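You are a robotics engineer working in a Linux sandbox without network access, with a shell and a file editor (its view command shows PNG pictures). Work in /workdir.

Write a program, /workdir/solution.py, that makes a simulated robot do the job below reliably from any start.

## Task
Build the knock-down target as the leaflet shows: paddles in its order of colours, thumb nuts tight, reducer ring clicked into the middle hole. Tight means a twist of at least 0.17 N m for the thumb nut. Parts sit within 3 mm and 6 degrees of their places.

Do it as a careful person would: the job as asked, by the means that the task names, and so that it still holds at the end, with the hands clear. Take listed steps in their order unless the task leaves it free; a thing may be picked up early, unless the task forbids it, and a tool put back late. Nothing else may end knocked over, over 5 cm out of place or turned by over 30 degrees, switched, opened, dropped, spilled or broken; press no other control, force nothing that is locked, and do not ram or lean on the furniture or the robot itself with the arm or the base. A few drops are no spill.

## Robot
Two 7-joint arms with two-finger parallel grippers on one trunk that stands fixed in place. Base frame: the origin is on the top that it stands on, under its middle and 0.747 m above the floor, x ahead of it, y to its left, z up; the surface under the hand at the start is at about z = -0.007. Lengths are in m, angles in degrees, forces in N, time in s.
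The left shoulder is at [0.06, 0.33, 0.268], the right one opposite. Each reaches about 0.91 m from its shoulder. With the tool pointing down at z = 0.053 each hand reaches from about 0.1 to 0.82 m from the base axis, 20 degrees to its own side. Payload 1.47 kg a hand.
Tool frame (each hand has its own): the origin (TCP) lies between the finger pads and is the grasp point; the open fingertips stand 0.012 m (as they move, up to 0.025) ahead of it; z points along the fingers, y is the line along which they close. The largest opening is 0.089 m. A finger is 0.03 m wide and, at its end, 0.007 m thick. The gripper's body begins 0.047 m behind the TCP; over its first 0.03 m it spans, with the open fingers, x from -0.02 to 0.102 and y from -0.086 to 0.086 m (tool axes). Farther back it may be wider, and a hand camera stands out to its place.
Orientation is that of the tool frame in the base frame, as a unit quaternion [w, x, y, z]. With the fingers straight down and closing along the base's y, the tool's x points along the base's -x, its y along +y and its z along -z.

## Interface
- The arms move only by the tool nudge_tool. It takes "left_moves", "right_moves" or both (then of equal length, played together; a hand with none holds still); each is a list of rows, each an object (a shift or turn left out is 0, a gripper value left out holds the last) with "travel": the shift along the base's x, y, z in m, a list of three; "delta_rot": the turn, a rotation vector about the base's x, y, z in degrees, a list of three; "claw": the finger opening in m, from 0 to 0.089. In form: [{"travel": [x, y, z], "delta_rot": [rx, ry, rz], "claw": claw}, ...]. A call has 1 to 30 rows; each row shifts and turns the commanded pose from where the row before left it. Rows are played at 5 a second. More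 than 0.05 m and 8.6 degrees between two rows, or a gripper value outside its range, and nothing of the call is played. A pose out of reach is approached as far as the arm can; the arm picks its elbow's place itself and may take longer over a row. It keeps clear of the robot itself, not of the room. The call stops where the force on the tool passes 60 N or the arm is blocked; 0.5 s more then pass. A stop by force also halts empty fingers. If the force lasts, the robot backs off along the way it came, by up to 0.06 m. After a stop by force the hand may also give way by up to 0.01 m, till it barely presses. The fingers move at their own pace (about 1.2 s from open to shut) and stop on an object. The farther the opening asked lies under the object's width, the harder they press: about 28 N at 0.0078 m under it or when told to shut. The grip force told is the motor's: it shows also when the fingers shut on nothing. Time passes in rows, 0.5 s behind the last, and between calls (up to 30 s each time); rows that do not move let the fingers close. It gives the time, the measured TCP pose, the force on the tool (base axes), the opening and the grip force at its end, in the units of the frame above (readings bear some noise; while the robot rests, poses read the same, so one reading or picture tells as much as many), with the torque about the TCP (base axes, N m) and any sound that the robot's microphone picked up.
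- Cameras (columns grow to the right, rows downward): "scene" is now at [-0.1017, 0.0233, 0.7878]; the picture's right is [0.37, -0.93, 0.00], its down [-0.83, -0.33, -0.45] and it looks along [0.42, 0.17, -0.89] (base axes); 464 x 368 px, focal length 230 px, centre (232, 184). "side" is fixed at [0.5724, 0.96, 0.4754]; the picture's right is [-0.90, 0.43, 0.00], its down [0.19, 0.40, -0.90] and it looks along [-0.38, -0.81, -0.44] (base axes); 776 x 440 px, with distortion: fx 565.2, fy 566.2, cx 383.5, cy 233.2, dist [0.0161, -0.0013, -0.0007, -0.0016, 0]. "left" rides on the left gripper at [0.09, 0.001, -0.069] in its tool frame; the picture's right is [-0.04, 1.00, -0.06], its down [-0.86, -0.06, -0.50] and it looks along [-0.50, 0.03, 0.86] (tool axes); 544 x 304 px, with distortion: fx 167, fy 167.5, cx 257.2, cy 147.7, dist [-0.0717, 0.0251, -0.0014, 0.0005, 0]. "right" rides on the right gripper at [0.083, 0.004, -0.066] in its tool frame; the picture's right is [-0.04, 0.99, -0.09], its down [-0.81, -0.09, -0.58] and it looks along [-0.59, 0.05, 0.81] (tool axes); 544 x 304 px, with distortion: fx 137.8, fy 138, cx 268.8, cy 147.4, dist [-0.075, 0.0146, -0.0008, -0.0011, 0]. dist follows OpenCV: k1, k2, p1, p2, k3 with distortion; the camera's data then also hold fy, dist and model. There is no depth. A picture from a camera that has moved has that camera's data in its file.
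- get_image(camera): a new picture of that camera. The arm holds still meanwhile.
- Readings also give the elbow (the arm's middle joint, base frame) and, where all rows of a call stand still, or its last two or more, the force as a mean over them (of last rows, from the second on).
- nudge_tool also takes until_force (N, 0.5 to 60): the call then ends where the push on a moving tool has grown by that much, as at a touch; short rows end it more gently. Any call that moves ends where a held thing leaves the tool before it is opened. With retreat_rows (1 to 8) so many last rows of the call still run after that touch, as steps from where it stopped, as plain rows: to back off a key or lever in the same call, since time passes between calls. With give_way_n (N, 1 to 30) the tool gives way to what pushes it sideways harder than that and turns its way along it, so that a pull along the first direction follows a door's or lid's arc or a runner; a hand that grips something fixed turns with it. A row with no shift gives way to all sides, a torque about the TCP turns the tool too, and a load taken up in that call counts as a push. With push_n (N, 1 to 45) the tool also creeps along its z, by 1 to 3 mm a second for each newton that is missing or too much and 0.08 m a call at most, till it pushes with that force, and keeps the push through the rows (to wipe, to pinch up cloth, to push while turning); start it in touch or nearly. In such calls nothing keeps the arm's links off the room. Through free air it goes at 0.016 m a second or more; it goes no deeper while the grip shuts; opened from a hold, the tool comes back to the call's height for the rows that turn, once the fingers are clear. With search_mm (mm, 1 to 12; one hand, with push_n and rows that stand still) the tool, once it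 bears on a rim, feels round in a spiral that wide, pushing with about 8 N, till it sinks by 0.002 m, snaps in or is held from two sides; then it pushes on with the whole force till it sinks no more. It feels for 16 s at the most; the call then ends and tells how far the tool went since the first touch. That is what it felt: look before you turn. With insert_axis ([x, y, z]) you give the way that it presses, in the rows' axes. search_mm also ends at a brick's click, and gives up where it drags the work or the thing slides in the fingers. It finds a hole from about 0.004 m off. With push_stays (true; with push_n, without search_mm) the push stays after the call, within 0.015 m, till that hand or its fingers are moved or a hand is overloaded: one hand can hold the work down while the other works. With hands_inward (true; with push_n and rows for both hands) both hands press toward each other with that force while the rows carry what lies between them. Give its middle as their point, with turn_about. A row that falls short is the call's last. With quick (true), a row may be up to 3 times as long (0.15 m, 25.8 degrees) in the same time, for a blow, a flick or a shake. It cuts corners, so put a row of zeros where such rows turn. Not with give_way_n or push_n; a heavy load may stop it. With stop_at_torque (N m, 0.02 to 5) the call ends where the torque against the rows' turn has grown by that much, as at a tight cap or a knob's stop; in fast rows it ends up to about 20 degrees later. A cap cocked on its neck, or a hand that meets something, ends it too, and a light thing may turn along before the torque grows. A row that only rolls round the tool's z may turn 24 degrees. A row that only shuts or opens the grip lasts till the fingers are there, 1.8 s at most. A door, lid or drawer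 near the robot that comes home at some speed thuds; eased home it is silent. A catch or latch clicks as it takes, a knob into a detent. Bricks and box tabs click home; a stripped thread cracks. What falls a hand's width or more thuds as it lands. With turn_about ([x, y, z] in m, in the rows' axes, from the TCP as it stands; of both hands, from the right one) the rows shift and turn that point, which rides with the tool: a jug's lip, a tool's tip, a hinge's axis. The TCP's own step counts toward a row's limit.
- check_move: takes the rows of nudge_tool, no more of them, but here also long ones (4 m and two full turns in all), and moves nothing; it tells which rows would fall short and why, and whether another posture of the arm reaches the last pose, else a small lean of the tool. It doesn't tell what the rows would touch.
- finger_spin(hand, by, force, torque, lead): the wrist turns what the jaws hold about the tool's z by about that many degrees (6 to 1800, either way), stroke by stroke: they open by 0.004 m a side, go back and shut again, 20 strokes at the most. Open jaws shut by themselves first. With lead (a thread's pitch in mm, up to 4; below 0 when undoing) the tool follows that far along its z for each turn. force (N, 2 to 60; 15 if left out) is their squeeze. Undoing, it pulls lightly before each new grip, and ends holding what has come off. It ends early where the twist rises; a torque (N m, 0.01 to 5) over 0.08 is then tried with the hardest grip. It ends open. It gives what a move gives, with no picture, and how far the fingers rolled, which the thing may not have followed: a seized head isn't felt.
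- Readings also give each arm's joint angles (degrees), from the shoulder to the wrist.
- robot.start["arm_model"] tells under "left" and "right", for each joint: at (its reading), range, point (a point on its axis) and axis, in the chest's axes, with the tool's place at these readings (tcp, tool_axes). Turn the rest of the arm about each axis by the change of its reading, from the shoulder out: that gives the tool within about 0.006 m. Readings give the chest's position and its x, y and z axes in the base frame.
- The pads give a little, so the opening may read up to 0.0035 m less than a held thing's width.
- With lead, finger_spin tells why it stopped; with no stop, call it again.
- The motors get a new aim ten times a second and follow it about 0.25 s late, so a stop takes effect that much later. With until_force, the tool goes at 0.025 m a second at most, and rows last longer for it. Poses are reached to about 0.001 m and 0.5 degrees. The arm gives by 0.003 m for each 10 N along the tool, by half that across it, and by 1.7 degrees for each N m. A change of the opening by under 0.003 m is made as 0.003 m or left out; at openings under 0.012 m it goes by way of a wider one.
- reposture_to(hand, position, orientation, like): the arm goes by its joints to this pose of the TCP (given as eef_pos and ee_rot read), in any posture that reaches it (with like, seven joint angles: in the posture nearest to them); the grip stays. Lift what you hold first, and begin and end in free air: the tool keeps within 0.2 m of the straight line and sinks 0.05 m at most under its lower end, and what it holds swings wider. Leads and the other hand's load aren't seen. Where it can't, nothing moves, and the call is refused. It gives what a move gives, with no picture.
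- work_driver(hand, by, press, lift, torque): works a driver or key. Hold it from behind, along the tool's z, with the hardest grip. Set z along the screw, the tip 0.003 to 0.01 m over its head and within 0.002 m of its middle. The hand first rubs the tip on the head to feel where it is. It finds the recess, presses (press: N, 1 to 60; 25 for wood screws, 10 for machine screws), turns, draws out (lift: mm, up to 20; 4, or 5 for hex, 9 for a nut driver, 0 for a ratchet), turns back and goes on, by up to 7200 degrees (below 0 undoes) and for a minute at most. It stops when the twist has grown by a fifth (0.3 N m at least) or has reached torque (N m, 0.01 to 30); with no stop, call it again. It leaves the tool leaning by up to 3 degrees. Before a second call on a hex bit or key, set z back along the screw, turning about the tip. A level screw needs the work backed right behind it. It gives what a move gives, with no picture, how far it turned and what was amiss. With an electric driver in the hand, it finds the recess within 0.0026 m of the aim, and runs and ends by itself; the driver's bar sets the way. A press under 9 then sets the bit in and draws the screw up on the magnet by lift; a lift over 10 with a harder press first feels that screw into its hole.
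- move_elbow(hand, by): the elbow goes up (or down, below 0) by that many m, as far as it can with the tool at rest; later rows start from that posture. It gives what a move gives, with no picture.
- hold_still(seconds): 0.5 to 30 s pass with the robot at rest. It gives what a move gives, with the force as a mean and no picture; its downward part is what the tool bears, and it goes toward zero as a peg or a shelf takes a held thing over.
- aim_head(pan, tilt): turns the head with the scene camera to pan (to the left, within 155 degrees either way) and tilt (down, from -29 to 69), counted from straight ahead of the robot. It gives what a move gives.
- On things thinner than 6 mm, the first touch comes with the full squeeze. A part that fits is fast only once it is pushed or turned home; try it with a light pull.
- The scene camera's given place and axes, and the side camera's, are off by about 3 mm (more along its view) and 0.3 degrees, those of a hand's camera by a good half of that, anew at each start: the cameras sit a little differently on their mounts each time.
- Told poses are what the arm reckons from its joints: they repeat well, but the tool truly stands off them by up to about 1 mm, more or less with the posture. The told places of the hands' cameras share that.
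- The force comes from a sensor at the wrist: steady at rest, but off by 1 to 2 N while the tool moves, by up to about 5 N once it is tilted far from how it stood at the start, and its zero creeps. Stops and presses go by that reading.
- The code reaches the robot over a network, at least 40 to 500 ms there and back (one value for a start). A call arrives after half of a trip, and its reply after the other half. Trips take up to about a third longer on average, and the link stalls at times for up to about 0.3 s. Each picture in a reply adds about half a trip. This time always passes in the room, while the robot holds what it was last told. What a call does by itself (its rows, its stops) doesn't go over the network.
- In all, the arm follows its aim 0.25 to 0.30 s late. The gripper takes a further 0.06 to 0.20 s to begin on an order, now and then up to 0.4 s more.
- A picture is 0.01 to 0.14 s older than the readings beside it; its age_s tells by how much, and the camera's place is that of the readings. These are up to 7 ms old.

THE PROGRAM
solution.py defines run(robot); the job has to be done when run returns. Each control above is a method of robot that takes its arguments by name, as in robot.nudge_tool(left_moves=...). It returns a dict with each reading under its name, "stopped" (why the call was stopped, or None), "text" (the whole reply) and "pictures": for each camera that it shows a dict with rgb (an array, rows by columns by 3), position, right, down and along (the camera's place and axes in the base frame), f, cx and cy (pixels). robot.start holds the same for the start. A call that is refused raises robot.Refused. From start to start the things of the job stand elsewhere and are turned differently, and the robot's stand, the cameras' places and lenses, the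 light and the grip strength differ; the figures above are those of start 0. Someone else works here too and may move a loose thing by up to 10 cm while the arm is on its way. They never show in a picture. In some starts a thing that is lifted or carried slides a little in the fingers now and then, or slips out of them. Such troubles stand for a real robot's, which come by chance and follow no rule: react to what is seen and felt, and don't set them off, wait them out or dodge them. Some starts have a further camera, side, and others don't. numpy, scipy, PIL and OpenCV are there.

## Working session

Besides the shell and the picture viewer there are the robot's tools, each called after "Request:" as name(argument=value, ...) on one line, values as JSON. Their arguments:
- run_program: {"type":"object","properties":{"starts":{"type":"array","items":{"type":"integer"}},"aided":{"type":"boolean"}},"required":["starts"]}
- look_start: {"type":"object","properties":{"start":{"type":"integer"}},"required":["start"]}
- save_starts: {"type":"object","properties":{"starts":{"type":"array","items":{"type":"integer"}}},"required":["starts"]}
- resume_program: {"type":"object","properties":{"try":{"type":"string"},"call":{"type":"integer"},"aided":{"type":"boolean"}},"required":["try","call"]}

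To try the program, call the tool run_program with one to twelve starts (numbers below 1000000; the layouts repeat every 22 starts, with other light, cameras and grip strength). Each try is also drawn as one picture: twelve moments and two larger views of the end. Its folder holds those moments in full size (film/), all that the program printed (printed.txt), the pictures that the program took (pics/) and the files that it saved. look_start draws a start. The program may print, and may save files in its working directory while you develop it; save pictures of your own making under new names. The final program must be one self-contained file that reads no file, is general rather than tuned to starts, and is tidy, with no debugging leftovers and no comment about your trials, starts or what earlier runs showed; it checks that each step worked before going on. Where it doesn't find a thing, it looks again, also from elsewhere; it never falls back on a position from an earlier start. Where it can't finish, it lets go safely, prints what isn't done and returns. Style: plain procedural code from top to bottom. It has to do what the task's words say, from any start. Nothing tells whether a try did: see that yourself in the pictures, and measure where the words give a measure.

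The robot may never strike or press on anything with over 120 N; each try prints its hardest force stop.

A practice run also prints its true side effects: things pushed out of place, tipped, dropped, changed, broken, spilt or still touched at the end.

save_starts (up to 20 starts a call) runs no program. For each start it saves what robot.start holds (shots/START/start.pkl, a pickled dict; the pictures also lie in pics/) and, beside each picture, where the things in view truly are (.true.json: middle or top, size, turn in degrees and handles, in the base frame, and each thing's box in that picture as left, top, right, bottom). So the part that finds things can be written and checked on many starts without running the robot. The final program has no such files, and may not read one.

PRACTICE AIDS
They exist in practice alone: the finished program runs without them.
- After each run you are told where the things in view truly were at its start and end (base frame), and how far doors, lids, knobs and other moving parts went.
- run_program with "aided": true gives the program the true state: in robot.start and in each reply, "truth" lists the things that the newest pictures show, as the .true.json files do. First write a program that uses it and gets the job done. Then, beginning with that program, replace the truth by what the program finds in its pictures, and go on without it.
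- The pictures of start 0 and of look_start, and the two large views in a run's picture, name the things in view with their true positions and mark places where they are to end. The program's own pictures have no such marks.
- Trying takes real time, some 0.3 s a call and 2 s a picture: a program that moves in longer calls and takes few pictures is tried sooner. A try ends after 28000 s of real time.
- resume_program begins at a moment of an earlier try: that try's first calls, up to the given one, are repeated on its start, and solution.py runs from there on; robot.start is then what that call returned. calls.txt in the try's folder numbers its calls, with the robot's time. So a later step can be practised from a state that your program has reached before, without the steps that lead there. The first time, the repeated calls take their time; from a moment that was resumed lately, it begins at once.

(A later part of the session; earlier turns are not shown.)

```bash
cd /workdir && cat src/g_job.py
```

```text
# ---------------------------------------------------------------- handling parts

def pick(job, hand, thing, grip):
    """Takes the part and lifts it."""
    kind, width, spare, short = thing["kind"], grip["width"], SPARE, 0.003
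    set_grip(job, hand, 0.07)
    move(job, hand, raised(thing["pose"] @ grip["pose"], CARRY_HEIGHT))
    if thing.get("astray"):
        others, short = others_than(job, thing), 0.006
        seen = fit([behind(look(job, hand), others, job.scale)], kind, thing["pose"], job.scale, LEVEL_FIT)
        if seen["support"] > 0.6:
            thing["pose"] = seen["pose"]
        spare = min((SPARE, 0.02, 0.03), key=lambda spare: awkwardness(
            job, hand, thing["pose"] @ grip["pose"], width + spare, others) - 30 * spare)
    else:
        thing["pose"] = find_again(job, look(job, hand), thing)
    grasp = thing["pose"] @ grip["pose"]
    set_grip(job, hand, width + spare)
    if not feel(job, hand, raised(grasp, 0.02), 6, 0.005):
        feel(job, hand, grasp, 6, 0.003)
    if np.linalg.norm((tool(job, hand) - grasp)[:3, 3]) < short:
        set_grip(job, hand, width - 0.009)
    if abs(gap(job, hand) - width) > 0.003:
        raise missed(job, thing, f"the fingers did not get hold of the {kind}")
    in_hand = squeezed(inverse(tool(job, hand)) @ thing["pose"], inverse(grip["pose"]))
    job.held = dict(thing, width=gap(job, hand), in_hand=in_hand)
    job.loose = [other for other in job.loose if other is not thing]
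    move(job, hand, raised(job.aim[hand], CARRY_HEIGHT), 0.02)


def squeezed(in_hand, planned):
    """Closing fingers centre a part between them and square it to the pads; its place along them stays."""
    tipped = turn_vector(in_hand[:3, :3] @ planned[:3, :3].T) * (0, 1, 0)
    return frame(in_hand[:3, 3] * (1, 0, 1) + planned[:3, 3] * (0, 1, 0), turn(tipped) @ planned[:3, :3])


def tool_for(job, pose):
    """Where the tool has to be for the held part to have this pose."""
    return pose @ inverse(job.held["in_hand"])


def carry(job, hand, place):
    goal = tool_for(job, raised(place, CARRY_HEIGHT - place[2, 3]))
    move(job, hand, goal, 0.022, way_round(job, hand, goal))


def let_go(job, hand):
    width, job.held, job.lost = job.held["width"], None, tool(job, hand)
    set_grip(job, hand, width + 0.8 * SPARE)
    move(job, hand, raised(job.aim[hand], 0.09), 0.02, slack=0.05)


def set_down(job, hand, place):
    """Puts the held part down on the top."""
    thing, goal = dict(job.held, pose=place, astray=tilt_of(place) > 7 or place[2, 3] > 0), tool_for(job, place)
    rise(job, hand, goal[2, 3] + CARRY_HEIGHT)
    carry(job, hand, place)
    if not feel(job, hand, raised(goal, 0.012), 6, 0.005):
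        feel(job, hand, raised(goal, -0.008), 5, 0.0015)
    let_go(job, hand)
    job.loose.append(thing)


def lay_out(job, thing):
    """Brings a part that lies badly to a free place; a toppled one is stood up there, or else left on its side."""
    kind, toppled = thing["kind"], tilt_of(thing["pose"]) > 50
    job.loose = [other for other in job.loose if other is not thing]
    places = free_places(job, thing, (0, 90, -90) if KIT[kind]["period"] else (0,))
    if toppled:
        reversed_thing = dict(thing, pose=end_for_end(kind, thing["pose"], job.scale))
        chosen = plan(job, [thing, reversed_thing], places[:2], grips_on(job, kind, STEEP))
        if not KIT[kind]["period"] and (not chosen or doubts(job, thing) % 2):
            places = [place @ on_its_side(job, kind) for place in free_places(job, thing, (30, -30), 0.14)]
            chosen = plan(job, [thing], places, side_grips(job, kind))
    else:
        chosen = plan(job, [thing], places, grips_on(job, kind, LEANING, (0, 1, -1)))
    if not chosen:
        raise missed(job, thing, f"no hand can take the {kind} as it lies")
    hand, thing, grip, place = chosen
    pick(job, hand, thing, grip)
    set_down(job, hand, place)


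def insert(job, hand, step):
    """Lowers the held part into its seat, feeling round where it lands on a rim; tells whether it went right in."""
    entry, rest, most = np.array(step["heights"]) * job.scale / 1000
    view = behind(look(job, hand), [dict(job.held, pose=tool(job, hand) @ job.held["in_hand"])], job.scale)
    support, back = measure_again(job, view, job.back, (0.001, 0.001, 0, 0, 0, 0.2))
    if support > 0.55:
        job.back = back
    goal = tool_for(job, job.back @ step["seat"])
    if feel(job, hand, raised(goal, entry + 0.009), 6, 0.005):
        raise Trouble(f"something is in the way above the {step['kind']}'s place")
    settle(job, hand, raised(goal, entry + 0.004))
    feel(job, hand, raised(goal, rest - 0.006), 6, 0.0012)
    before, height = np.inf, (tool(job, hand) - goal)[2, 3]
    while rest + 0.0015 < height < before - 0.005:
        push(job, hand, 8)
        before, height = height, (tool(job, hand) - goal)[2, 3]
    if height > rest + 0.0015:
        push(job, hand, 8, search_mm=4)
        height = (tool(job, hand) - goal)[2, 3]
    if height > most or apart(tool(job, hand), goal) > 0.012:
        raise missed(job, job.held, f"the {step['kind']} does not go into its place")
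    return height < rest + 0.0015


def plan_step(job, step):
    """Like plan, for bringing one of the step's parts to its seat."""
    kind, seat = step["kind"], job.back @ frame(np.array(step["place"]) * job.scale / 1000)
    for leans in [LEANING] if kind == "spacer" else [UPRIGHT, LEANING]:
        chosen = plan(job, alike(job.loose, step), [seat], grips_on(job, kind, leans))
        if chosen:
            return chosen
    return None


def bring(job, step):
    """Takes the step's part from the top to its seat; tells whether it plainly sits there."""
    if not alike(job.loose, step):
        raise Trouble(f"no loose {step['kind']} is to be seen")
    for _ in range(4):
        strays = [thing for thing in job.loose if thing.get("astray")]
        chosen = None if strays else plan_step(job, step)
        if chosen:
            break
        lay_out(job, min(strays or alike(job.loose, step), key=lambda thing: doubts(job, thing)))
    else:
        raise Trouble(f"no hand can bring the {step['kind']} to its place")
    hand, thing, grip, place = chosen
    before = job.back
    if not track_back(job, look(job, hand)) or apart(job.back, before) > 0.01:
        raise Trouble("the back is no longer where it was")
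    pick(job, hand, thing, grip)
    carry(job, hand, job.back @ inverse(before) @ place)
    step["seat"] = inverse(before) @ place
    went_in = insert(job, hand, step)
    let_go(job, hand)
    return went_in and seen_seated(job, hand, step, 0.6, 0.0025)


# ---------------------------------------------------------------- checking and fastening

PITCH = 0.001
TWISTS = (0.27, 0.24, 0.21, 0.19)


def resting_pose(job, step):
    """Where the step's part lies before it is fastened."""
    loose = step["kind"] in ("nut", "ring")
    return raised(job.back @ step["seat"], loose * step["heights"][1] * job.scale / 1000)


def seen_seated(job, hand, step, support, tolerance):
    """Tells whether the hand's camera shows the step's part in its seat."""
    view = look(job, hand)
    track_back(job, view, [step])
    seat = resting_pose(job, step)
    seen = fit([behind(view, assembly(job), job.scale)], step["kind"], seat, job.scale, (0.003, 0.003, 0, 0, 0, 2))
    miss = inverse(seat) @ seen["pose"]
    return seen["support"] > support and np.linalg.norm(miss[:3, 3]) < tolerance and abs(yaw_of(miss)) < 4


def hover(job, step):
    """Brings an open hand upright above the step's seat; gives that hand and the tool's pose on the part."""
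    seat = raised(resting_pose(job, step), 0.015 * (step["kind"] == "spacer"))
    chosen = plan(job, [dict(step, pose=seat)], [seat], grips_on(job, step["kind"], UPRIGHT))
    if not chosen:
        raise Trouble(f"no hand gets above the {step['kind']}")
    hand, _, grip, _ = chosen
    set_grip(job, hand, 0.07)
    track_back(job, look(job, hand), [step])
    move(job, hand, raised(resting_pose(job, step) @ grip["pose"], 0.09))
    return hand, grip["pose"]


def felt_height(job, hand, step, grip):
    """Sets the fingertips on the part; tells how far it stands above its seat."""
    kind, seat = step["kind"], job.back @ step["seat"]
    top = apply(seat, (grip[0, 3], 0, top_of(kind, job.scale)))
    return touch(job, hand, top, yaw_of(seat @ grip), min(width_of(job, kind) - 0.005, 0.016))


def inspect(job, step):
    """Tells by sight and by touch whether the step's part is in its seat."""
    hand, grip = hover(job, step)
    if not seen_seated(job, hand, step, 0.25, 0.005):
        return False
    return -0.003 < felt_height(job, hand, step, grip) < (resting_pose(job, step) - step["seat"])[2, 3] + 0.002


def click_in(job, step):
    """Presses the ring down, harder and harder, until it has snapped in."""
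    ready(job, min(SIDES, key=lambda hand: from_shoulder(hand, job.back)[0]))
    hand, grip = hover(job, step)
    for force in (15, 28, 40, 45):
        if felt_height(job, hand, step, grip) < 0.002 and "snap" in job.sounds:
            return
        push(job, hand, force)
    if "snap" not in job.sounds:
        felt_height(job, hand, step, grip)
        feel(job, hand, raised(job.aim[hand], -0.029), 52, 0.001)
    if "snap" not in job.sounds:
        raise Trouble("the ring does not click in")


def tighten(job, hand, goal):
    """Grips the nut hard and turns it step by step up to the goal; gives the most twist felt twice in a row."""
    idle, last, most = job.readings[hand + "_ft_torque"][2], 0.0, 0.0
    set_grip(job, hand, 0)
    for _ in range(17):
        roll_tool(job, hand, -3)
        twist = job.readings[hand + "_ft_torque"][2] - idle
        most, last = max(most, min(twist, last)), twist
        if most >= goal:
            break
    return most


def screw_down(job, step):
    """Turns the nut down its stud, stroke by stroke, until it is tight."""
    hand, grip = hover(job, step)
    width, lowest = width_of(job, "nut"), job.back @ step["seat"] @ grip
    heading, roll = from_shoulder(hand, lowest)[1], wrist_roll(hand, lowest)

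    def at(roll, turned):
        return tool_at(lowest[:3, 3] + (0, 0, max(0.005 - PITCH * turned / 360, 0)), heading + roll)

    set_grip(job, hand, width + SPARE)
    if feel(job, hand, at(roll, 0), 6, 0.004):
        raise Trouble("the fingers do not get down beside the nut")
    low, high = (next((end for end in np.arange(side * 135, roll, -side * 15)
                       if in_reach(job, hand, [at(end + side * 10, 0)])), roll) for side in (-1, 1))
    elbow = job.readings[hand + "_elbow"][2]
    turned, snug, goals = 0, False, list(TWISTS)
    while turned < 3200 and goals and high - low > 50:
        roll_tool(job, hand, high - wrist_roll(hand, job.aim[hand]))
        if job.readings[hand + "_elbow"][2] < elbow - 0.015:
            command(job, "move_elbow", hand=hand, by=0.1)
        settle(job, hand, at(high, turned))
        felt = 0
        if snug:
            felt = tighten(job, hand, goals[0])
            snug = felt > 0.13
        else:
            set_grip(job, hand, width - 0.005)
            snug = roll_tool(job, hand, low - high, PITCH, stop_at_torque=0.08)
        if gap(job, hand) < width - 0.0035:
            raise Trouble("the nut is not between the fingers")
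        turned += high - wrist_roll(hand, tool(job, hand))
        set_grip(job, hand, width + SPARE)
        if felt > 0.13 and felt >= goals.pop(0):
            move(job, hand, raised(job.aim[hand], 0.05), 0.02)
            if abs(felt_height(job, hand, step, grip)) < 0.0025:
                return
            raise Trouble("the nut is stuck above the plate")
    raise Trouble("the nut does not get tight")


# ---------------------------------------------------------------- the job

ATTEMPTS = 10


def leaflet_steps():
    """Each part's place on the back, and how far above it the part enters, comes to rest, and may be let go (mm)."""
    steps = [("strip", (28, 0, 8), (3, 0, 5))] + [("paddle", (-0.3, y, 20), (10.5, 0, 6.5)) for y in LANES]
    steps += [("bar", (-40, 0, 30.5), (9.5, 0, 6.5))] + [("spacer", (x, y, 8), (50, 20, 30)) for x, y in STUDS]
    steps += [("plate", (0, 0, 44), (14, 0, 8))] + [("nut", (x, y, 47), (11, 5, 9)) for x, y in STUDS]
    steps += [("ring", (28, 0, 40.5), (6.5, 1.2, 5))]
    return [dict(zip(("kind", "place", "heights"), step)) for step in steps]


def take_stock(job):
    """Finds the parts and the clutter around them, reads the leaflet, and notes the looks of each step's part."""
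    views = survey(job)
    if len(job.loose) < len(job.steps) and job.attempt < 4:
        raise Trouble("not all of the kit's parts are to be seen")
    job.clutter = clutter_distances(views, assembly(job) + job.loose, job.scale)
    for step, hue in zip([step for step in job.steps if step["kind"] == "paddle"], read_leaflet(job, views)):
        step["hue"] = hue
    for step in job.steps:
        if not alike(job.loose, step):
            raise Trouble(f"no {step['kind']} is to be seen")
        note_looks(views, step, alike(job.loose, step), job.scale, assembly(job) + job.loose, job.clutter)


def do_step(job, step):
    """Does one step of the leaflet, or what an earlier attempt has left of it."""
    if not ("seat" in step and inspect(job, step)):
        if job.attempt:
            look_again(job, step)
        if not (bring(job, step) or inspect(job, step)):
            raise Trouble(f"the {step['kind']} does not sit in its place")
    if step["kind"] == "nut":
        screw_down(job, step)
    if step["kind"] == "ring":
        click_in(job, step)


def back_off(job):
    """Puts a held part back where it was taken from and lifts the hand away."""
    if job.held:
        set_down(job, job.hand, job.held["pose"])
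    elif job.hand:
        set_grip(job, job.hand, gap(job, job.hand) + 0.006)
        rise(job, job.hand, 0.17)


def persist(job, action, *arguments):
    """Does the action; after a failure backs off and tries again."""
    for job.attempt in range(ATTEMPTS):
        try:
            if job.attempt:
                back_off(job)
            return action(job, *arguments)
        except Trouble as trouble:
            if job.attempt == ATTEMPTS - 1:
                raise
            print(f"Trying again: {trouble}.")


def run(robot):
    job = types.SimpleNamespace(robot=robot, readings=dict(robot.start), sounds="", level=dict.fromkeys(SIDES, 0.0),
                                aim={}, mount={}, hand=None, held=None, back=None, scale=1.0, loose=[], clutter=None,
                                misses=[], lost=None, attempt=0, steps=leaflet_steps(), done=[])
    try:
        for hand in SIDES:
            job.aim[hand] = tool(job, hand)
            move(job, hand, shifted(job.aim[hand], (-0.05, 0, 0.36 - job.aim[hand][2, 3])), slack=np.inf)
        for hand in SIDES:
            park(job, hand)
        calibrate(job)
        persist(job, take_stock)
        while job.steps:
            job.sounds, job.lost = "", None
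            persist(job, do_step, job.steps[0])
            job.done.append(job.steps.pop(0))
        print("The target is built.")
    except Trouble as trouble:
        print(f"Giving up: {trouble}. Not done: {', '.join(step['kind'] for step in job.steps)}.")
    with contextlib.suppress(Trouble):
        back_off(job)
        if job.hand:
            park(job, job.hand)
```

```bash
cd /workdir && cat mock.py | head -80; timeout 500 python3 mock.py 2>&1 | tail -20; cat ev.sh lg.sh
```

```text
import dev,sys,time,types,numpy as np,pickle
from dev import *
v=lv('019_start7',17); J=v['job']; v2=lv('019_start7',20); J=v2['job']
class R:
    class Refused(Exception): pass
    def __init__(s):
        s.T={h:tool_at((.3,.2,.3),0) for h in SIDES}; s.g={h:.08 for h in SIDES}; s.start=s.r(); s.n=0; s.tq=0
    tq=0
    def r(s,**k):
        d={'stopped':None,'text':'every row is in reach\nheard: snap'}
        for h in SIDES: d.update({h+'_eef_pos':s.T[h][:3,3],h+'_ee_rot':np.roll(Rotation.from_matrix(s.T[h][:3,:3]).as_quat(),1),h+'_finger_gap':s.g[h],h+'_ft_torque':[0,0,s.tq],h+'_elbow':[0,0,.5]})
        return d|k
    def nudge_tool(s,**k):
        h='left' if 'left_moves' in k else 'right'; assert 1<=len(k[h+'_moves'])<=30
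        for row in k[h+'_moves']:
            assert np.linalg.norm(row.get('travel',0))<=.05 and np.linalg.norm(row.get('delta_rot',0))<=24
            s.T[h]=frame(s.T[h][:3,3]+row.get('travel',0),turn(row.get('delta_rot',(0,0,0)))@s.T[h][:3,:3])
            if 'claw' in row: s.g[h]=max(row['claw'],width_of(job,job.steps[0]['kind'])); s.tq=.3*(row['claw']==0)
        return s.r(stopped='x' if 'stop_at_torque' in k and np.random.rand()<.2 else None)
    def check_move(s,**k): assert len(list(k.values())[0])<=30; return s.r()
    def hold_still(s,**k): return s.r()
    def reposture_to(s,hand,position,orientation,like): s.T[hand]=frame(position,Rotation.from_quat(np.roll(orientation,-1)).as_matrix()); return s.r()
r=R()
job = types.SimpleNamespace(robot=r, readings=dict(r.start), sounds="", level=dict.fromkeys(SIDES, 0.0), aim=dict(r.T), mount={}, hand=None, held=None, back=J.back, scale=J.scale, loose=J.loose, clutter=None, misses=[], lost=None, attempt=0, steps=leaflet_steps(), done=[])
job.clutter=clutter_distances([lv('019_start7',k) for k in range(12,17)],assembly(job)+job.loose,job.scale)
for s,h in zip(job.steps[1:6],'yellow orange red orange yellow'.split()): s['hue']=h
dev.look=lambda *a:v; dev.track_back=lambda *a:True; dev.find_again=lambda j,v,t:t['pose']; dev.seen_seated=lambda j,h,s,a,b:a<.5; dev.measure_again=lambda j,*a:(1,j.back)
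t0=dev.touch; dev.touch=lambda *a:t0(*a)*0
w=dev.way_round
def wr(j,h,g):
    t=time.time(); x=w(j,h,g); print('  way',h,(j.aim[h][:2,3]*1e3).round(),[(p[:2]*1e3).round() for p in x],(g[:2,3]*1e3).round(),'%.1f'%(time.time()-t)); return x
dev.way_round=wr
print(job.back[:2,3])
while job.steps:
    if len(job.done)==9: sp=[t for t in job.loose if t['kind']=='spacer'][0]; sp['pose']=flat(.2,-.05,.008,30)@frame((0,0,0),turn((0,90,0))); sp['astray']=True
    t=time.time(); persist(job,do_step,job.steps[0]); job.done.append(job.steps.pop(0)); print(job.done[-1]['kind'],'%.1f'%(time.time()-t))
spacer 0.8
  way right [190. 296.] [array([212., 317.])] [250. 322.] 0.0
spacer 0.8
  way right [231. -32.] [] [181. -71.] 0.0
  way right [165. 248.] [array([240., 118.])] [278. 124.] 0.0
spacer 1.4
  way right [200. -60.] [array([380.,  99.])] [375. 137.] 0.0
spacer 0.6
  way left [264. 462.] [] [305. 229.] 0.0
plate 0.0
  way left [414. 339.] [] [348. 335.] 0.0
nut 0.4
  way right [435. 189.] [array([383., 383.]), array([245., 364.])] [250. 322.] 0.0
nut 0.4
  way right [425. 133.] [array([422., 101.]), array([283.,  82.])] [278. 124.] 0.0
nut 0.4
  way left [426. 296.] [array([416., 143.])] [375. 137.] 0.0
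nut 0.4
  way left [ 410. -112.] [array([427.,  97.]), array([407., 243.])] [338. 233.] 0.0
ring 0.3
# ev.sh RUN [from to]: key events
W=300 sh lg.sh $1 ${2:-0} ${3:-99999} | grep -E 'DROP|!!!|find_stray|stray_spots|= plan|lay_out|Traceback|Error' | grep -vE 'plan (left|right) grasp (\[[^]]*\]).*release \2' | sed 's/array//g; s/[()]//g; s/\., / /g' | uniq -f1 | awk '{if ($0 ~ /plan None/) {n++; next} if (n) {printf "(%d x plan None) ", n; n=0} print}' | cut -c1-${W:-135}
# lg.sh RUNDIR from to [all]: log lines by call number
f=$(ls -d runs/$1*|head -1)/log.txt
awk -v a=$2 -v b=$3 '$1>=a && $1<=b' $f | if [ "$4" ]; then cat; else grep -v '^ *[0-9]* *[0-9.]* *\. '; fi | sed -E 's/ +/ /g; s/\[ /[/g; s/ \]/]/g; s/^ //; s/^([0-9]+) [0-9.]+/\1/; s/ t0\.0//; s/until_force/uf/; s/nudge //; s/[{}'"'"']//g' | sed -E 's/ ?stops so far.*//; s/stop_at_torque: /ST/; s/stopped in row /@/; s/\((left|right) hand\): //' | cut -c1-${W:-200}
```

Request:
run_program(starts=[62,63,64,65,67,68,71,72,74,76,78,83], aided=true)

```text
start 62: the program ran to its end; ended at 1658 s after 1080 calls; force stops 1, the hardest at 66 N; side effects: none; picture: runs/026_start62/film.png
truly, at the start (base frame, m): target back middle [0.331, 0.211, 0.02], turned -94.0 degrees; buffer strip middle [0.481, 0.212, -0.002], turned -94.0 degrees; yellow paddle middle [0.149, 0.001, -0.003], turned -73.0 degrees; orange paddle middle [0.215, -0.104, -0.003], turned -113.0 degrees; red paddle middle [0.387, 0.041, -0.003], turned -86.0 degrees; orange paddle middle [0.321, -0.088, -0.003], turned -95.0 degrees; yellow paddle middle [0.267, -0.014, -0.003], turned -78.0 degrees; keeper bar middle [0.467, -0.056, -0.002], turned -87.0 degrees; spacer middle [0.17, 0.291, 0.009], turned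 146.0 degrees; spacer middle [0.227, 0.299, 0.009], turned 177.0 degrees; spacer middle [0.225, 0.258, 0.009], turned 161.0 degrees; spacer middle [0.211, 0.206, 0.009], turned 134.0 degrees; face plate middle [0.291, 0.422, 0.003], turned 19.0 degrees; thumb nut middle [0.432, 0.293, 0.0], turned 166.0 degrees; thumb nut middle [0.435, 0.194, 0.0], turned -174.0 degrees; thumb nut middle [0.428, 0.127, 0.0], turned -173.0 degrees
truly, at the end (base frame, m): target back middle [0.33, 0.212, 0.02], turned -94.0 degrees; buffer strip middle [0.357, 0.21, 0.006], turned -94.0 degrees; yellow paddle middle [0.325, 0.136, 0.016], turned -94.0 degrees; orange paddle middle [0.328, 0.174, 0.016], turned -94.0 degrees; red paddle middle [0.33, 0.212, 0.016], turned -94.0 degrees; orange paddle middle [0.333, 0.251, 0.016], turned -94.0 degrees; yellow paddle middle [0.335, 0.288, 0.016], turned -94.0 degrees; keeper bar middle [0.292, 0.215, 0.027], turned -94.0 degrees; spacer middle [0.374, 0.105, 0.017], turned -70.0 degrees; spacer middle [0.388, 0.312, 0.017], turned 155.0 degrees; spacer middle [0.287, 0.319, 0.017], turned 112.0 degrees; spacer middle [0.272, 0.112, 0.017], turned 126.0 degrees; face plate middle [0.331, 0.212, 0.045], turned -94.0 degrees; thumb nut middle [0.388, 0.312, 0.044], turned -112.0 degrees; thumb nut middle [0.287, 0.319, 0.044], turned -8.0 degrees; thumb nut middle [0.272, 0.112, 0.044], turned -6.0 degrees
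Trying again: the fingers did not get hold of the paddle.
The target is built.
/workdir/runs/026_start62 {} calls 1080 clock 1657.7 real 1924 cpu 50

start 63: the program ran to its end; ended at 1661 s after 988 calls; force stops 0; side effects: none; picture: runs/026_start63/film.png
truly, at the start (base frame, m): target back middle [0.322, 0.17, 0.028], turned -87.0 degrees; buffer strip middle [0.499, 0.22, 0.004], turned -94.0 degrees; yellow paddle middle [0.256, 0.001, 0.003], turned -95.0 degrees; orange paddle middle [0.265, -0.13, 0.003], turned -90.0 degrees; red paddle middle [0.24, -0.063, 0.003], turned -80.0 degrees; orange paddle middle [0.359, -0.08, 0.003], turned 109.0 degrees; yellow paddle middle [0.394, -0.012, 0.003], turned 87.0 degrees; keeper bar middle [0.499, -0.054, 0.003], turned -91.0 degrees; spacer middle [0.211, 0.293, 0.017], turned 158.0 degrees; spacer middle [0.176, 0.241, 0.017], turned -173.0 degrees; spacer middle [0.184, 0.131, 0.017], turned -163.0 degrees; spacer middle [0.225, 0.16, 0.017], turned -160.0 degrees; face plate middle [0.367, 0.407, 0.009], turned 1.0 degrees; thumb nut middle [0.425, 0.305, 0.006], turned -165.0 degrees; thumb nut middle [0.424, 0.213, 0.006], turned 176.0 degrees; thumb nut middle [0.445, 0.153, 0.006], turned -177.0 degrees
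truly, at the end (base frame, m): target back middle [0.322, 0.17, 0.028], turned -87.0 degrees; buffer strip middle [0.352, 0.171, 0.012], turned -88.0 degrees; yellow paddle middle [0.318, 0.255, 0.024], turned -88.0 degrees; orange paddle middle [0.323, 0.127, 0.024], turned -88.0 degrees; red paddle middle [0.321, 0.169, 0.024], turned -87.0 degrees; orange paddle middle [0.32, 0.212, 0.024], turned -88.0 degrees; yellow paddle middle [0.325, 0.084, 0.024], turned -87.0 degrees; keeper bar middle [0.279, 0.168, 0.036], turned -87.0 degrees; spacer middle [0.26, 0.282, 0.025], turned 114.0 degrees; spacer middle [0.383, 0.057, 0.025], turned 131.0 degrees; spacer middle [0.271, 0.052, 0.025], turned 178.0 degrees; spacer middle [0.374, 0.287, 0.025], turned -139.0 degrees; face plate middle [0.322, 0.17, 0.056], turned -88.0 degrees; thumb nut middle [0.373, 0.288, 0.055], turned -12.0 degrees; thumb nut middle [0.384, 0.057, 0.055], turned 76.0 degrees; thumb nut middle [0.26, 0.282, 0.055], turned 37.0 degrees
The target is built.
/workdir/runs/026_start63 {} calls 988 clock 1661.1 real 1897 cpu 40

start 64: the program ran to its end; ended at 2351 s after 1529 calls; force stops 0; side effects: none; picture: runs/026_start64/film.png
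truly, at the start (base frame, m): target back middle [0.309, 0.192, 0.024], turned -93.0 degrees; buffer strip middle [0.465, 0.173, 0.0], turned -90.0 degrees; yellow paddle middle [0.339, -0.104, -0.001], turned -109.0 degrees; orange paddle middle [0.181, -0.009, -0.001], turned 81.0 degrees; red paddle middle [0.232, -0.078, -0.001], turned 67.0 degrees; orange paddle middle [0.121, -0.12, -0.001], turned 61.0 degrees; yellow paddle middle [0.375, 0.007, -0.001], turned 98.0 degrees; keeper bar middle [0.462, -0.096, 0.0], turned -96.0 degrees; spacer middle [0.118, 0.191, 0.013], turned -158.0 degrees; spacer middle [0.145, 0.235, 0.013], turned 170.0 degrees; spacer middle [0.205, 0.212, 0.013], turned 163.0 degrees; spacer middle [0.189, 0.142, 0.013], turned 171.0 degrees; face plate middle [0.292, 0.45, 0.006], turned 0.0 degrees; thumb nut middle [0.423, 0.324, 0.002], turned 169.0 degrees; thumb nut middle [0.415, 0.221, 0.002], turned 174.0 degrees; thumb nut middle [0.42, 0.151, 0.002], turned -173.0 degrees
truly, at the end (base frame, m): target back middle [0.307, 0.191, 0.024], turned -94.0 degrees; buffer strip middle [0.336, 0.19, 0.009], turned -94.0 degrees; yellow paddle middle [0.3, 0.107, 0.02], turned -94.0 degrees; orange paddle middle [0.309, 0.233, 0.02], turned -94.0 degrees; red paddle middle [0.306, 0.191, 0.02], turned -94.0 degrees; orange paddle middle [0.302, 0.149, 0.02], turned -94.0 degrees; yellow paddle middle [0.312, 0.274, 0.02], turned -94.0 degrees; keeper bar middle [0.265, 0.194, 0.032], turned -94.0 degrees; spacer middle [0.354, 0.074, 0.021], turned 162.0 degrees; spacer middle [0.26, 0.308, 0.021], turned 144.0 degrees; spacer middle [0.37, 0.3, 0.021], turned 161.0 degrees; spacer middle [0.244, 0.082, 0.021], turned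 167.0 degrees; face plate middle [0.307, 0.191, 0.051], turned -94.0 degrees; thumb nut middle [0.37, 0.3, 0.05], turned 45.0 degrees; thumb nut middle [0.259, 0.308, 0.05], turned 75.0 degrees; thumb nut middle [0.354, 0.074, 0.05], turned -48.0 degrees
Trying again: the bar slipped out of the fingers.
Trying again: the nut slipped out of the fingers.
Trying again: the nut is stuck above the plate.
Trying again: the fingers did not get hold of the nut.
Trying again: the nut is not between the fingers.
Trying again: the fingers did not get hold of the nut.
Trying again: the fingers did not get hold of the nut.
Trying again: the nut slipped out of the fingers.
Trying again: the fingers did not get hold of the nut.
Trying again: the fingers did not get hold of the nut.
Giving up: the nut slipped out of the fingers. Not done: nut, ring.
/workdir/runs/026_start64 {} calls 1529 clock 2350.8 real 2304 cpu 86

start 65: the program ran to its end; ended at 1686 s after 1124 calls; force stops 0; side effects: none; picture: runs/026_start65/film.png
truly, at the start (base frame, m): target back middle [0.326, 0.176, 0.029], turned -97.0 degrees; buffer strip middle [0.503, 0.16, 0.005], turned -94.0 degrees; yellow paddle middle [0.254, -0.005, 0.004], turned 83.0 degrees; orange paddle middle [0.327, -0.084, 0.004], turned 77.0 degrees; red paddle middle [0.214, -0.084, 0.004], turned -89.0 degrees; orange paddle middle [0.213, -0.15, 0.004], turned 87.0 degrees; yellow paddle middle [0.374, -0.018, 0.004], turned 97.0 degrees; keeper bar middle [0.425, -0.17, 0.004], turned -97.0 degrees; spacer middle [0.182, 0.276, 0.017], turned -139.0 degrees; spacer middle [0.213, 0.224, 0.017], turned -161.0 degrees; spacer middle [0.191, 0.172, 0.017], turned -172.0 degrees; spacer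 middle [0.163, 0.094, 0.017], turned 162.0 degrees; face plate middle [0.392, 0.409, 0.01], turned -2.0 degrees; thumb nut middle [0.449, 0.242, 0.007], turned 161.0 degrees; thumb nut middle [0.426, 0.182, 0.007], turned -165.0 degrees; thumb nut middle [0.422, 0.084, 0.007], turned 178.0 degrees
truly, at the end (base frame, m): target back middle [0.326, 0.176, 0.029], turned -97.0 degrees; buffer strip middle [0.356, 0.172, 0.013], turned -97.0 degrees; yellow paddle middle [0.336, 0.262, 0.025], turned -97.0 degrees; orange paddle middle [0.331, 0.219, 0.025], turned -97.0 degrees; red paddle middle [0.326, 0.176, 0.025], turned -97.0 degrees; orange paddle middle [0.321, 0.133, 0.025], turned -97.0 degrees; yellow paddle middle [0.316, 0.09, 0.025], turned -97.0 degrees; keeper bar middle [0.284, 0.181, 0.037], turned -97.0 degrees; spacer middle [0.368, 0.053, 0.026], turned -131.0 degrees; spacer middle [0.283, 0.298, 0.026], turned 146.0 degrees; spacer middle [0.256, 0.068, 0.026], turned -179.0 degrees; spacer middle [0.396, 0.284, 0.026], turned 177.0 degrees; face plate middle [0.326, 0.175, 0.057], turned -97.0 degrees; thumb nut middle [0.396, 0.284, 0.056], turned -99.0 degrees; thumb nut middle [0.284, 0.298, 0.056], turned -66.0 degrees; thumb nut middle [0.256, 0.068, 0.056], turned -49.0 degrees
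Trying again: the spacer slipped out of the fingers.
Trying again: the spacer slipped out of the fingers.
Trying again: the spacer slipped out of the fingers.
The target is built.
/workdir/runs/026_start65 {} calls 1124 clock 1685.7 real 1787 cpu 60

start 67: the program ran to its end; ended at 1744 s after 1016 calls; force stops 0; side effects: none; picture: runs/026_start67/film.png
truly, at the start (base frame, m): target back middle [0.297, 0.209, 0.025], turned -87.0 degrees; buffer strip middle [0.476, 0.213, 0.001], turned -91.0 degrees; yellow paddle middle [0.135, 0.045, 0.0], turned -75.0 degrees; orange paddle middle [0.261, -0.042, 0.0], turned 80.0 degrees; red paddle middle [0.273, -0.111, 0.0], turned -69.0 degrees; orange paddle middle [0.368, 0.016, 0.0], turned 95.0 degrees; yellow paddle middle [0.383, -0.072, 0.0], turned -96.0 degrees; keeper bar middle [0.487, -0.039, 0.0], turned -81.0 degrees; spacer middle [0.183, 0.266, 0.013], turned -142.0 degrees; spacer middle [0.199, 0.169, 0.013], turned 179.0 degrees; spacer middle [0.135, 0.191, 0.013], turned 158.0 degrees; spacer middle [0.225, 0.034, 0.013], turned 178.0 degrees; face plate middle [0.27, 0.428, 0.006], turned -2.0 degrees; thumb nut middle [0.432, 0.295, 0.003], turned 174.0 degrees; thumb nut middle [0.409, 0.227, 0.003], turned -174.0 degrees; thumb nut middle [0.41, 0.136, 0.003], turned -160.0 degrees
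truly, at the end (base frame, m): target back middle [0.297, 0.213, 0.025], turned -85.0 degrees; buffer strip middle [0.327, 0.216, 0.009], turned -85.0 degrees; yellow paddle middle [0.29, 0.296, 0.021], turned -85.0 degrees; orange paddle middle [0.3, 0.17, 0.021], turned -85.0 degrees; red paddle middle [0.297, 0.212, 0.021], turned -85.0 degrees; orange paddle middle [0.294, 0.254, 0.021], turned -85.0 degrees; yellow paddle middle [0.304, 0.129, 0.021], turned -85.0 degrees; keeper bar middle [0.256, 0.21, 0.032], turned -85.0 degrees; spacer middle [0.232, 0.322, 0.022], turned -169.0 degrees; spacer middle [0.25, 0.095, 0.022], turned 177.0 degrees; spacer middle [0.362, 0.104, 0.022], turned 116.0 degrees; spacer middle [0.344, 0.331, 0.022], turned -139.0 degrees; face plate middle [0.297, 0.213, 0.052], turned -85.0 degrees; thumb nut middle [0.344, 0.331, 0.051], turned 87.0 degrees; thumb nut middle [0.232, 0.322, 0.051], turned 115.0 degrees; thumb nut middle [0.251, 0.095, 0.051], turned -171.0 degrees
The target is built.
/workdir/runs/026_start67 {} calls 1016 clock 1743.8 real 1984 cpu 39

start 68: the program ran to its end; ended at 1891 s after 1067 calls; force stops 1, the hardest at 60 N; side effects: none; picture: runs/026_start68/film.png
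truly, at the start (base frame, m): target back middle [0.328, 0.169, 0.025], turned -87.0 degrees; buffer strip middle [0.487, 0.183, 0.001], turned -86.0 degrees; yellow paddle middle [0.28, -0.162, 0.0], turned 101.0 degrees; orange paddle middle [0.276, -0.055, 0.0], turned 88.0 degrees; red paddle middle [0.405, -0.003, 0.0], turned -96.0 degrees; orange paddle middle [0.182, 0.01, 0.0], turned -111.0 degrees; yellow paddle middle [0.424, -0.067, 0.0], turned -75.0 degrees; keeper bar middle [0.508, -0.046, 0.0], turned -80.0 degrees; spacer middle [0.166, 0.161, 0.014], turned -161.0 degrees; spacer middle [0.176, 0.253, 0.014], turned -139.0 degrees; spacer middle [0.233, 0.111, 0.014], turned 154.0 degrees; spacer middle [0.17, 0.071, 0.014], turned 169.0 degrees; face plate middle [0.264, 0.413, 0.006], turned 14.0 degrees; thumb nut middle [0.434, 0.243, 0.003], turned -161.0 degrees; thumb nut middle [0.434, 0.187, 0.003], turned -158.0 degrees; thumb nut middle [0.447, 0.143, 0.003], turned -163.0 degrees
truly, at the end (base frame, m): target back middle [0.328, 0.167, 0.025], turned -88.0 degrees; buffer strip middle [0.358, 0.169, 0.009], turned -88.0 degrees; yellow paddle middle [0.331, 0.082, 0.021], turned -88.0 degrees; orange paddle middle [0.33, 0.124, 0.021], turned -88.0 degrees; red paddle middle [0.328, 0.167, 0.021], turned -88.0 degrees; orange paddle middle [0.326, 0.209, 0.021], turned -88.0 degrees; yellow paddle middle [0.325, 0.251, 0.021], turned -88.0 degrees; keeper bar middle [0.286, 0.165, 0.033], turned -88.0 degrees; spacer middle [0.389, 0.053, 0.022], turned 172.0 degrees; spacer middle [0.268, 0.28, 0.022], turned -178.0 degrees; spacer middle [0.38, 0.283, 0.022], turned 173.0 degrees; spacer middle [0.276, 0.049, 0.022], turned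 158.0 degrees; face plate middle [0.328, 0.167, 0.053], turned -88.0 degrees; thumb nut middle [0.38, 0.284, 0.052], turned 51.0 degrees; thumb nut middle [0.267, 0.279, 0.052], turned -110.0 degrees; thumb nut middle [0.389, 0.054, 0.052], turned 51.0 degrees
Trying again: the strip slipped out of the fingers.
Trying again: the fingers did not get hold of the paddle.
Trying again: the bar slipped out of the fingers.
Trying again: the nut slipped out of the fingers.
The target is built.
/workdir/runs/026_start68 {} calls 1067 clock 1890.6 real 1997 cpu 55

start 71: the program ran to its end; ended at 2230 s after 1542 calls; force stops 0; side effects: none; picture: runs/026_start71/film.png
truly, at the start (base frame, m): target back middle [0.296, 0.241, 0.024], turned -76.0 degrees; buffer strip middle [0.478, 0.175, 0.001], turned -78.0 degrees; yellow paddle middle [0.245, -0.061, 0.0], turned -83.0 degrees; orange paddle middle [0.257, -0.16, 0.0], turned 144.0 degrees; red paddle middle [0.136, 0.083, 0.0], turned -47.0 degrees; orange paddle middle [0.396, 0.065, 0.0], turned 114.0 degrees; yellow paddle middle [0.28, 0.044, 0.0], turned -94.0 degrees; keeper bar middle [0.533, -0.044, 0.001], turned -72.0 degrees; spacer middle [0.146, 0.165, 0.013], turned -156.0 degrees; spacer middle [0.174, 0.291, 0.013], turned -152.0 degrees; spacer middle [0.145, 0.253, 0.013], turned -171.0 degrees; spacer middle [0.167, 0.142, 0.013], turned -135.0 degrees; face plate middle [0.323, 0.451, 0.006], turned 9.0 degrees; thumb nut middle [0.406, 0.324, 0.003], turned 170.0 degrees; thumb nut middle [0.414, -0.094, 0.003], turned 175.0 degrees; thumb nut middle [0.41, 0.207, 0.003], turned -157.0 degrees
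truly, at the end (base frame, m): target back middle [0.294, 0.242, 0.024], turned -76.0 degrees; buffer strip middle [0.321, 0.248, 0.009], turned -76.0 degrees; yellow paddle middle [0.313, 0.167, 0.02], turned -75.0 degrees; orange paddle middle [0.303, 0.205, 0.02], turned -75.0 degrees; red paddle middle [0.294, 0.242, 0.02], turned -75.0 degrees; orange paddle middle [0.284, 0.279, 0.02], turned -76.0 degrees; yellow paddle middle [0.275, 0.317, 0.02], turned -76.0 degrees; keeper bar middle [0.256, 0.232, 0.031], turned -76.0 degrees; spacer middle [0.218, 0.332, 0.021], turned -172.0 degrees; spacer middle [0.318, 0.357, 0.021], turned 148.0 degrees; spacer middle [0.37, 0.152, 0.021], turned 14.0 degrees; spacer middle [0.27, 0.126, 0.021], turned -151.0 degrees; face plate middle [0.293, 0.242, 0.049], turned -76.0 degrees; thumb nut middle [0.37, 0.152, 0.048], turned 83.0 degrees; thumb nut middle [0.27, 0.127, 0.048], turned 146.0 degrees; thumb nut middle [0.318, 0.357, 0.048], turned 168.0 degrees
Trying again: the spacer does not go into its place.
Trying again: the nut is no longer where it was seen.
Trying again: the ring slipped out of the fingers.
The target is built.
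/workdir/runs/026_start71 {} calls 1542 clock 2230.3 real 2507 cpu 79

start 72: the program ran to its end; ended at 4087 s after 2547 calls; force stops 0; side effects: none; picture: runs/026_start72/film.png
truly, at the start (base frame, m): target back middle [0.329, 0.189, 0.024], turned -92.0 degrees; buffer strip middle [0.485, 0.144, 0.003], turned -97.0 degrees; yellow paddle middle [0.207, -0.106, 0.002], turned 90.0 degrees; orange paddle middle [0.348, 0.03, 0.002], turned -110.0 degrees; red paddle middle [0.145, 0.003, 0.002], turned 95.0 degrees; orange paddle middle [0.35, -0.078, 0.002], turned -83.0 degrees; yellow paddle middle [0.289, -0.029, 0.002], turned -66.0 degrees; keeper bar middle [0.45, -0.136, 0.003], turned -109.0 degrees; spacer middle [0.206, 0.339, 0.014], turned 174.0 degrees; spacer middle [0.179, 0.222, 0.014], turned 157.0 degrees; spacer middle [0.154, 0.189, 0.014], turned -165.0 degrees; spacer middle [0.226, 0.101, 0.014], turned 174.0 degrees; face plate middle [0.35, 0.434, 0.008], turned -5.0 degrees; thumb nut middle [0.443, 0.263, 0.005], turned 166.0 degrees; thumb nut middle [0.418, 0.218, 0.005], turned 144.0 degrees; thumb nut middle [0.429, 0.126, 0.005], turned 160.0 degrees
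truly, at the end (base frame, m): target back middle [0.323, 0.189, 0.024], turned -94.0 degrees; buffer strip middle [0.35, 0.188, 0.011], turned -94.0 degrees; yellow paddle middle [0.318, 0.115, 0.021], turned -94.0 degrees; orange paddle middle [0.326, 0.226, 0.021], turned -94.0 degrees; red paddle middle [0.323, 0.189, 0.021], turned -94.0 degrees; orange paddle middle [0.321, 0.153, 0.021], turned -94.0 degrees; yellow paddle middle [0.329, 0.263, 0.021], turned -94.0 degrees; keeper bar middle [0.287, 0.192, 0.031], turned -94.0 degrees; spacer middle [0.365, 0.086, 0.022], turned -72.0 degrees; spacer middle [0.282, 0.292, 0.022], turned 124.0 degrees; spacer middle [0.268, 0.093, 0.022], turned 136.0 degrees; spacer middle [0.38, 0.285, 0.021], turned 169.0 degrees; face plate middle [0.323, 0.188, 0.048], turned -94.0 degrees; thumb nut middle [0.443, 0.263, 0.005], turned 166.0 degrees; thumb nut middle [0.418, 0.218, 0.005], turned 144.0 degrees; thumb nut middle [0.229, -0.04, 0.005], turned -99.0 degrees
Trying again: not all of the kit's parts are to be seen.
Trying again: not all of the kit's parts are to be seen.
Trying again: not all of the kit's parts are to be seen.
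Trying again: not all of the kit's parts are to be seen.
Trying again: the fingers did not get hold of the paddle.
Trying again: the spacer slipped out of the fingers.
Trying again: the fingers did not get hold of the spacer.
Trying again: no loose nut is to be seen.
Trying again: the fingers did not get hold of the nut.
Trying again: the fingers did not get hold of the nut.
Trying again: the fingers did not get hold of the nut.
Trying again: the fingers did not get hold of the nut.
Trying again: the fingers did not get hold of the nut.
Trying again: the fingers did not get hold of the nut.
Trying again: the nut is no longer where it was seen.
Trying again: the fingers did not get hold of the nut.
Giving up: the nut is no longer where it was seen. Not done: nut, nut, nut, ring.
/workdir/runs/026_start72 {} calls 2547 clock 4087.2 real 3062 cpu 404

start 74: the program ran to its end; ended at 1572 s after 1032 calls; force stops 0; side effects: none; picture: runs/026_start74/film.png
truly, at the start (base frame, m): target back middle [0.338, 0.165, 0.03], turned -93.0 degrees; buffer strip middle [0.5, 0.171, 0.006], turned -87.0 degrees; yellow paddle middle [0.169, -0.092, 0.005], turned -113.0 degrees; orange paddle middle [0.322, -0.158, 0.005], turned -74.0 degrees; red paddle middle [0.404, -0.014, 0.005], turned -81.0 degrees; orange paddle middle [0.423, -0.085, 0.005], turned 86.0 degrees; yellow paddle middle [0.297, -0.055, 0.005], turned 108.0 degrees; keeper bar middle [0.51, -0.082, 0.005], turned -88.0 degrees; spacer middle [0.232, 0.242, 0.018], turned 173.0 degrees; spacer middle [0.2, 0.156, 0.018], turned 179.0 degrees; spacer middle [0.225, 0.068, 0.018], turned 165.0 degrees; spacer middle [0.223, 0.011, 0.018], turned 156.0 degrees; face plate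 middle [0.342, 0.4, 0.011], turned 16.0 degrees; thumb nut middle [0.446, 0.219, 0.008], turned 170.0 degrees; thumb nut middle [0.435, 0.175, 0.008], turned 180.0 degrees; thumb nut middle [0.454, 0.105, 0.008], turned 168.0 degrees
truly, at the end (base frame, m): target back middle [0.338, 0.165, 0.03], turned -93.0 degrees; buffer strip middle [0.366, 0.164, 0.014], turned -93.0 degrees; yellow paddle middle [0.333, 0.082, 0.026], turned -93.0 degrees; orange paddle middle [0.335, 0.124, 0.026], turned -93.0 degrees; red paddle middle [0.338, 0.165, 0.026], turned -93.0 degrees; orange paddle middle [0.34, 0.207, 0.026], turned -93.0 degrees; yellow paddle middle [0.342, 0.249, 0.026], turned -93.0 degrees; keeper bar middle [0.296, 0.167, 0.037], turned -93.0 degrees; spacer middle [0.289, 0.28, 0.027], turned 130.0 degrees; spacer middle [0.386, 0.05, 0.027], turned 160.0 degrees; spacer middle [0.399, 0.274, 0.027], turned -168.0 degrees; spacer middle [0.276, 0.055, 0.027], turned 158.0 degrees; face plate middle [0.338, 0.165, 0.057], turned -93.0 degrees; thumb nut middle [0.399, 0.274, 0.056], turned 87.0 degrees; thumb nut middle [0.289, 0.28, 0.056], turned 66.0 degrees; thumb nut middle [0.276, 0.056, 0.056], turned 85.0 degrees
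The target is built.
/workdir/runs/026_start74 {} calls 1032 clock 1571.7 real 1830 cpu 42

start 76: the program ran to its end; ended at 1656 s after 955 calls; force stops 0; side effects: none; picture: runs/026_start76/film.png
truly, at the start (base frame, m): target back middle [0.384, 0.089, 0.022], turned -102.0 degrees; buffer strip middle [0.528, 0.047, -0.001], turned -103.0 degrees; yellow paddle middle [0.219, -0.111, -0.002], turned -93.0 degrees; orange paddle middle [0.391, -0.124, -0.002], turned -87.0 degrees; red paddle middle [0.149, 0.042, -0.002], turned 86.0 degrees; orange paddle middle [0.132, -0.174, -0.002], turned 87.0 degrees; yellow paddle middle [0.338, -0.179, -0.002], turned -97.0 degrees; keeper bar middle [0.497, -0.191, -0.001], turned -100.0 degrees; spacer middle [0.256, 0.241, 0.011], turned 156.0 degrees; spacer middle [0.289, 0.212, 0.011], turned -154.0 degrees; spacer middle [0.258, 0.017, 0.011], turned 144.0 degrees; face plate middle [0.434, 0.348, 0.004], turned -17.0 degrees; thumb nut middle [0.52, 0.182, 0.001], turned 176.0 degrees; thumb nut middle [0.485, 0.121, 0.001], turned 148.0 degrees; thumb nut middle [0.472, 0.014, 0.001], turned 153.0 degrees; thumb nut middle [0.466, -0.044, 0.001], turned 170.0 degrees
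truly, at the end (base frame, m): target back middle [0.381, 0.09, 0.022], turned -102.0 degrees; buffer strip middle [0.408, 0.083, 0.007], turned -102.0 degrees; yellow paddle middle [0.398, 0.167, 0.018], turned -102.0 degrees; orange paddle middle [0.389, 0.129, 0.018], turned -102.0 degrees; red paddle middle [0.38, 0.09, 0.018], turned -103.0 degrees; orange paddle middle [0.372, 0.051, 0.018], turned -102.0 degrees; yellow paddle middle [0.364, 0.012, 0.018], turned -102.0 degrees; keeper bar middle [0.342, 0.098, 0.029], turned -102.0 degrees; spacer middle [0.409, -0.027, 0.019], turned 131.0 degrees; spacer middle [0.456, 0.183, 0.019], turned -165.0 degrees; spacer middle [0.353, 0.206, 0.019], turned 176.0 degrees; spacer middle [0.306, -0.004, 0.019], turned 109.0 degrees; face plate middle [0.381, 0.09, 0.048], turned -103.0 degrees; thumb nut middle [0.456, 0.183, 0.047], turned 76.0 degrees; thumb nut middle [0.352, 0.206, 0.047], turned 1.0 degrees; thumb nut middle [0.409, -0.027, 0.047], turned 36.0 degrees
Trying again: the fingers did not get hold of the paddle.
The target is built.
/workdir/runs/026_start76 {} calls 955 clock 1656.1 real 1876 cpu 49

start 78: the program ran to its end; ended at 2174 s after 1612 calls; force stops 0; side effects: none; picture: runs/026_start78/film.png
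truly, at the start (base frame, m): target back middle [0.274, 0.224, 0.019], turned -88.0 degrees; buffer strip middle [0.458, 0.222, -0.003], turned -89.0 degrees; yellow paddle middle [0.146, 0.048, -0.004], turned -68.0 degrees; orange paddle middle [0.37, 0.045, -0.004], turned -80.0 degrees; red paddle middle [0.342, -0.027, -0.004], turned -111.0 degrees; orange paddle middle [0.231, -0.022, -0.004], turned -67.0 degrees; yellow paddle middle [0.177, -0.133, -0.004], turned -78.0 degrees; keeper bar middle [0.46, -0.049, -0.004], turned -99.0 degrees; spacer middle [0.173, 0.298, 0.008], turned -154.0 degrees; spacer middle [0.17, 0.243, 0.008], turned -178.0 degrees; spacer middle [0.151, 0.141, 0.008], turned 154.0 degrees; spacer middle [0.089, 0.137, 0.008], turned -146.0 degrees; face plate middle [0.322, 0.471, 0.002], turned 6.0 degrees; thumb nut middle [0.377, 0.31, -0.001], turned -139.0 degrees; thumb nut middle [0.371, 0.232, -0.001], turned -123.0 degrees; thumb nut middle [0.391, 0.154, -0.001], turned -179.0 degrees
truly, at the end (base frame, m): target back middle [0.269, 0.216, 0.019], turned -93.0 degrees; buffer strip middle [0.295, 0.215, 0.004], turned -93.0 degrees; yellow paddle middle [0.272, 0.292, 0.015], turned -93.0 degrees; orange paddle middle [0.27, 0.254, 0.015], turned -93.0 degrees; red paddle middle [0.268, 0.216, 0.015], turned -93.0 degrees; orange paddle middle [0.266, 0.178, 0.015], turned -93.0 degrees; yellow paddle middle [0.264, 0.141, 0.015], turned -93.0 degrees; keeper bar middle [0.231, 0.218, 0.025], turned -94.0 degrees; spacer middle [0.325, 0.315, 0.016], turned 125.0 degrees; spacer middle [0.225, 0.321, 0.016], turned 165.0 degrees; spacer middle [0.213, 0.117, 0.016], turned 132.0 degrees; spacer middle [0.313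, 0.111, 0.016], turned -156.0 degrees; face plate middle [0.269, 0.215, 0.043], turned -93.0 degrees; thumb nut middle [0.325, 0.315, 0.042], turned 31.0 degrees; thumb nut middle [0.224, 0.321, 0.042], turned 63.0 degrees; thumb nut middle [0.313, 0.111, 0.042], turned 141.0 degrees
Trying again: the nut slipped out of the fingers.
Trying again: the nut slipped out of the fingers.
Trying again: the nut is stuck above the plate.
Trying again: the fingers did not get hold of the nut.
Trying again: the nut slipped out of the fingers.
Trying again: the fingers did not get hold of the nut.
Trying again: the nut slipped out of the fingers.
Trying again: the fingers did not get hold of the nut.
Trying again: the fingers did not get hold of the nut.
Giving up: the fingers did not get hold of the nut. Not done: nut, ring.
/workdir/runs/026_start78 {} calls 1612 clock 2174.1 real 2256 cpu 71

start 83: the program ran to its end; ended at 1512 s after 999 calls; force stops 1, the hardest at 60 N; side effects: none; picture: runs/026_start83/film.png
truly, at the start (base frame, m): target back middle [0.322, 0.185, 0.026], turned -86.0 degrees; buffer strip middle [0.473, 0.174, 0.003], turned -89.0 degrees; yellow paddle middle [0.19, -0.117, 0.002], turned 68.0 degrees; orange paddle middle [0.372, -0.041, 0.002], turned 83.0 degrees; red paddle middle [0.365, 0.032, 0.002], turned 99.0 degrees; orange paddle middle [0.24, 0.024, 0.002], turned -76.0 degrees; yellow paddle middle [0.218, -0.065, 0.002], turned 87.0 degrees; keeper bar middle [0.449, -0.08, 0.003], turned -102.0 degrees; spacer middle [0.192, 0.326, 0.015], turned -171.0 degrees; spacer middle [0.171, 0.12, 0.015], turned -169.0 degrees; spacer middle [0.225, 0.134, 0.015], turned -174.0 degrees; spacer middle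 [0.158, 0.182, 0.015], turned 164.0 degrees; face plate middle [0.232, 0.456, 0.008], turned 1.0 degrees; thumb nut middle [0.43, 0.299, 0.005], turned -174.0 degrees; thumb nut middle [0.42, 0.227, 0.005], turned 169.0 degrees; thumb nut middle [0.433, 0.14, 0.005], turned -177.0 degrees
truly, at the end (base frame, m): target back middle [0.317, 0.191, 0.026], turned -85.0 degrees; buffer strip middle [0.345, 0.193, 0.011], turned -85.0 degrees; yellow paddle middle [0.324, 0.113, 0.022], turned -85.0 degrees; orange paddle middle [0.321, 0.152, 0.022], turned -85.0 degrees; red paddle middle [0.317, 0.19, 0.022], turned -85.0 degrees; orange paddle middle [0.314, 0.23, 0.022], turned -85.0 degrees; yellow paddle middle [0.31, 0.27, 0.022], turned -85.0 degrees; keeper bar middle [0.279, 0.187, 0.033], turned -85.0 degrees; spacer middle [0.378, 0.09, 0.023], turned -55.0 degrees; spacer middle [0.275, 0.081, 0.023], turned 176.0 degrees; spacer middle [0.36, 0.301, 0.023], turned -168.0 degrees; spacer middle [0.256, 0.292, 0.023], turned 124.0 degrees; face plate middle [0.317, 0.191, 0.051], turned -85.0 degrees; thumb nut middle [0.359, 0.301, 0.05], turned -24.0 degrees; thumb nut middle [0.379, 0.09, 0.05], turned -63.0 degrees; thumb nut middle [0.256, 0.292, 0.05], turned -5.0 degrees
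The target is built.
/workdir/runs/026_start83 {} calls 999 clock 1512.0 real 1709 cpu 41
```

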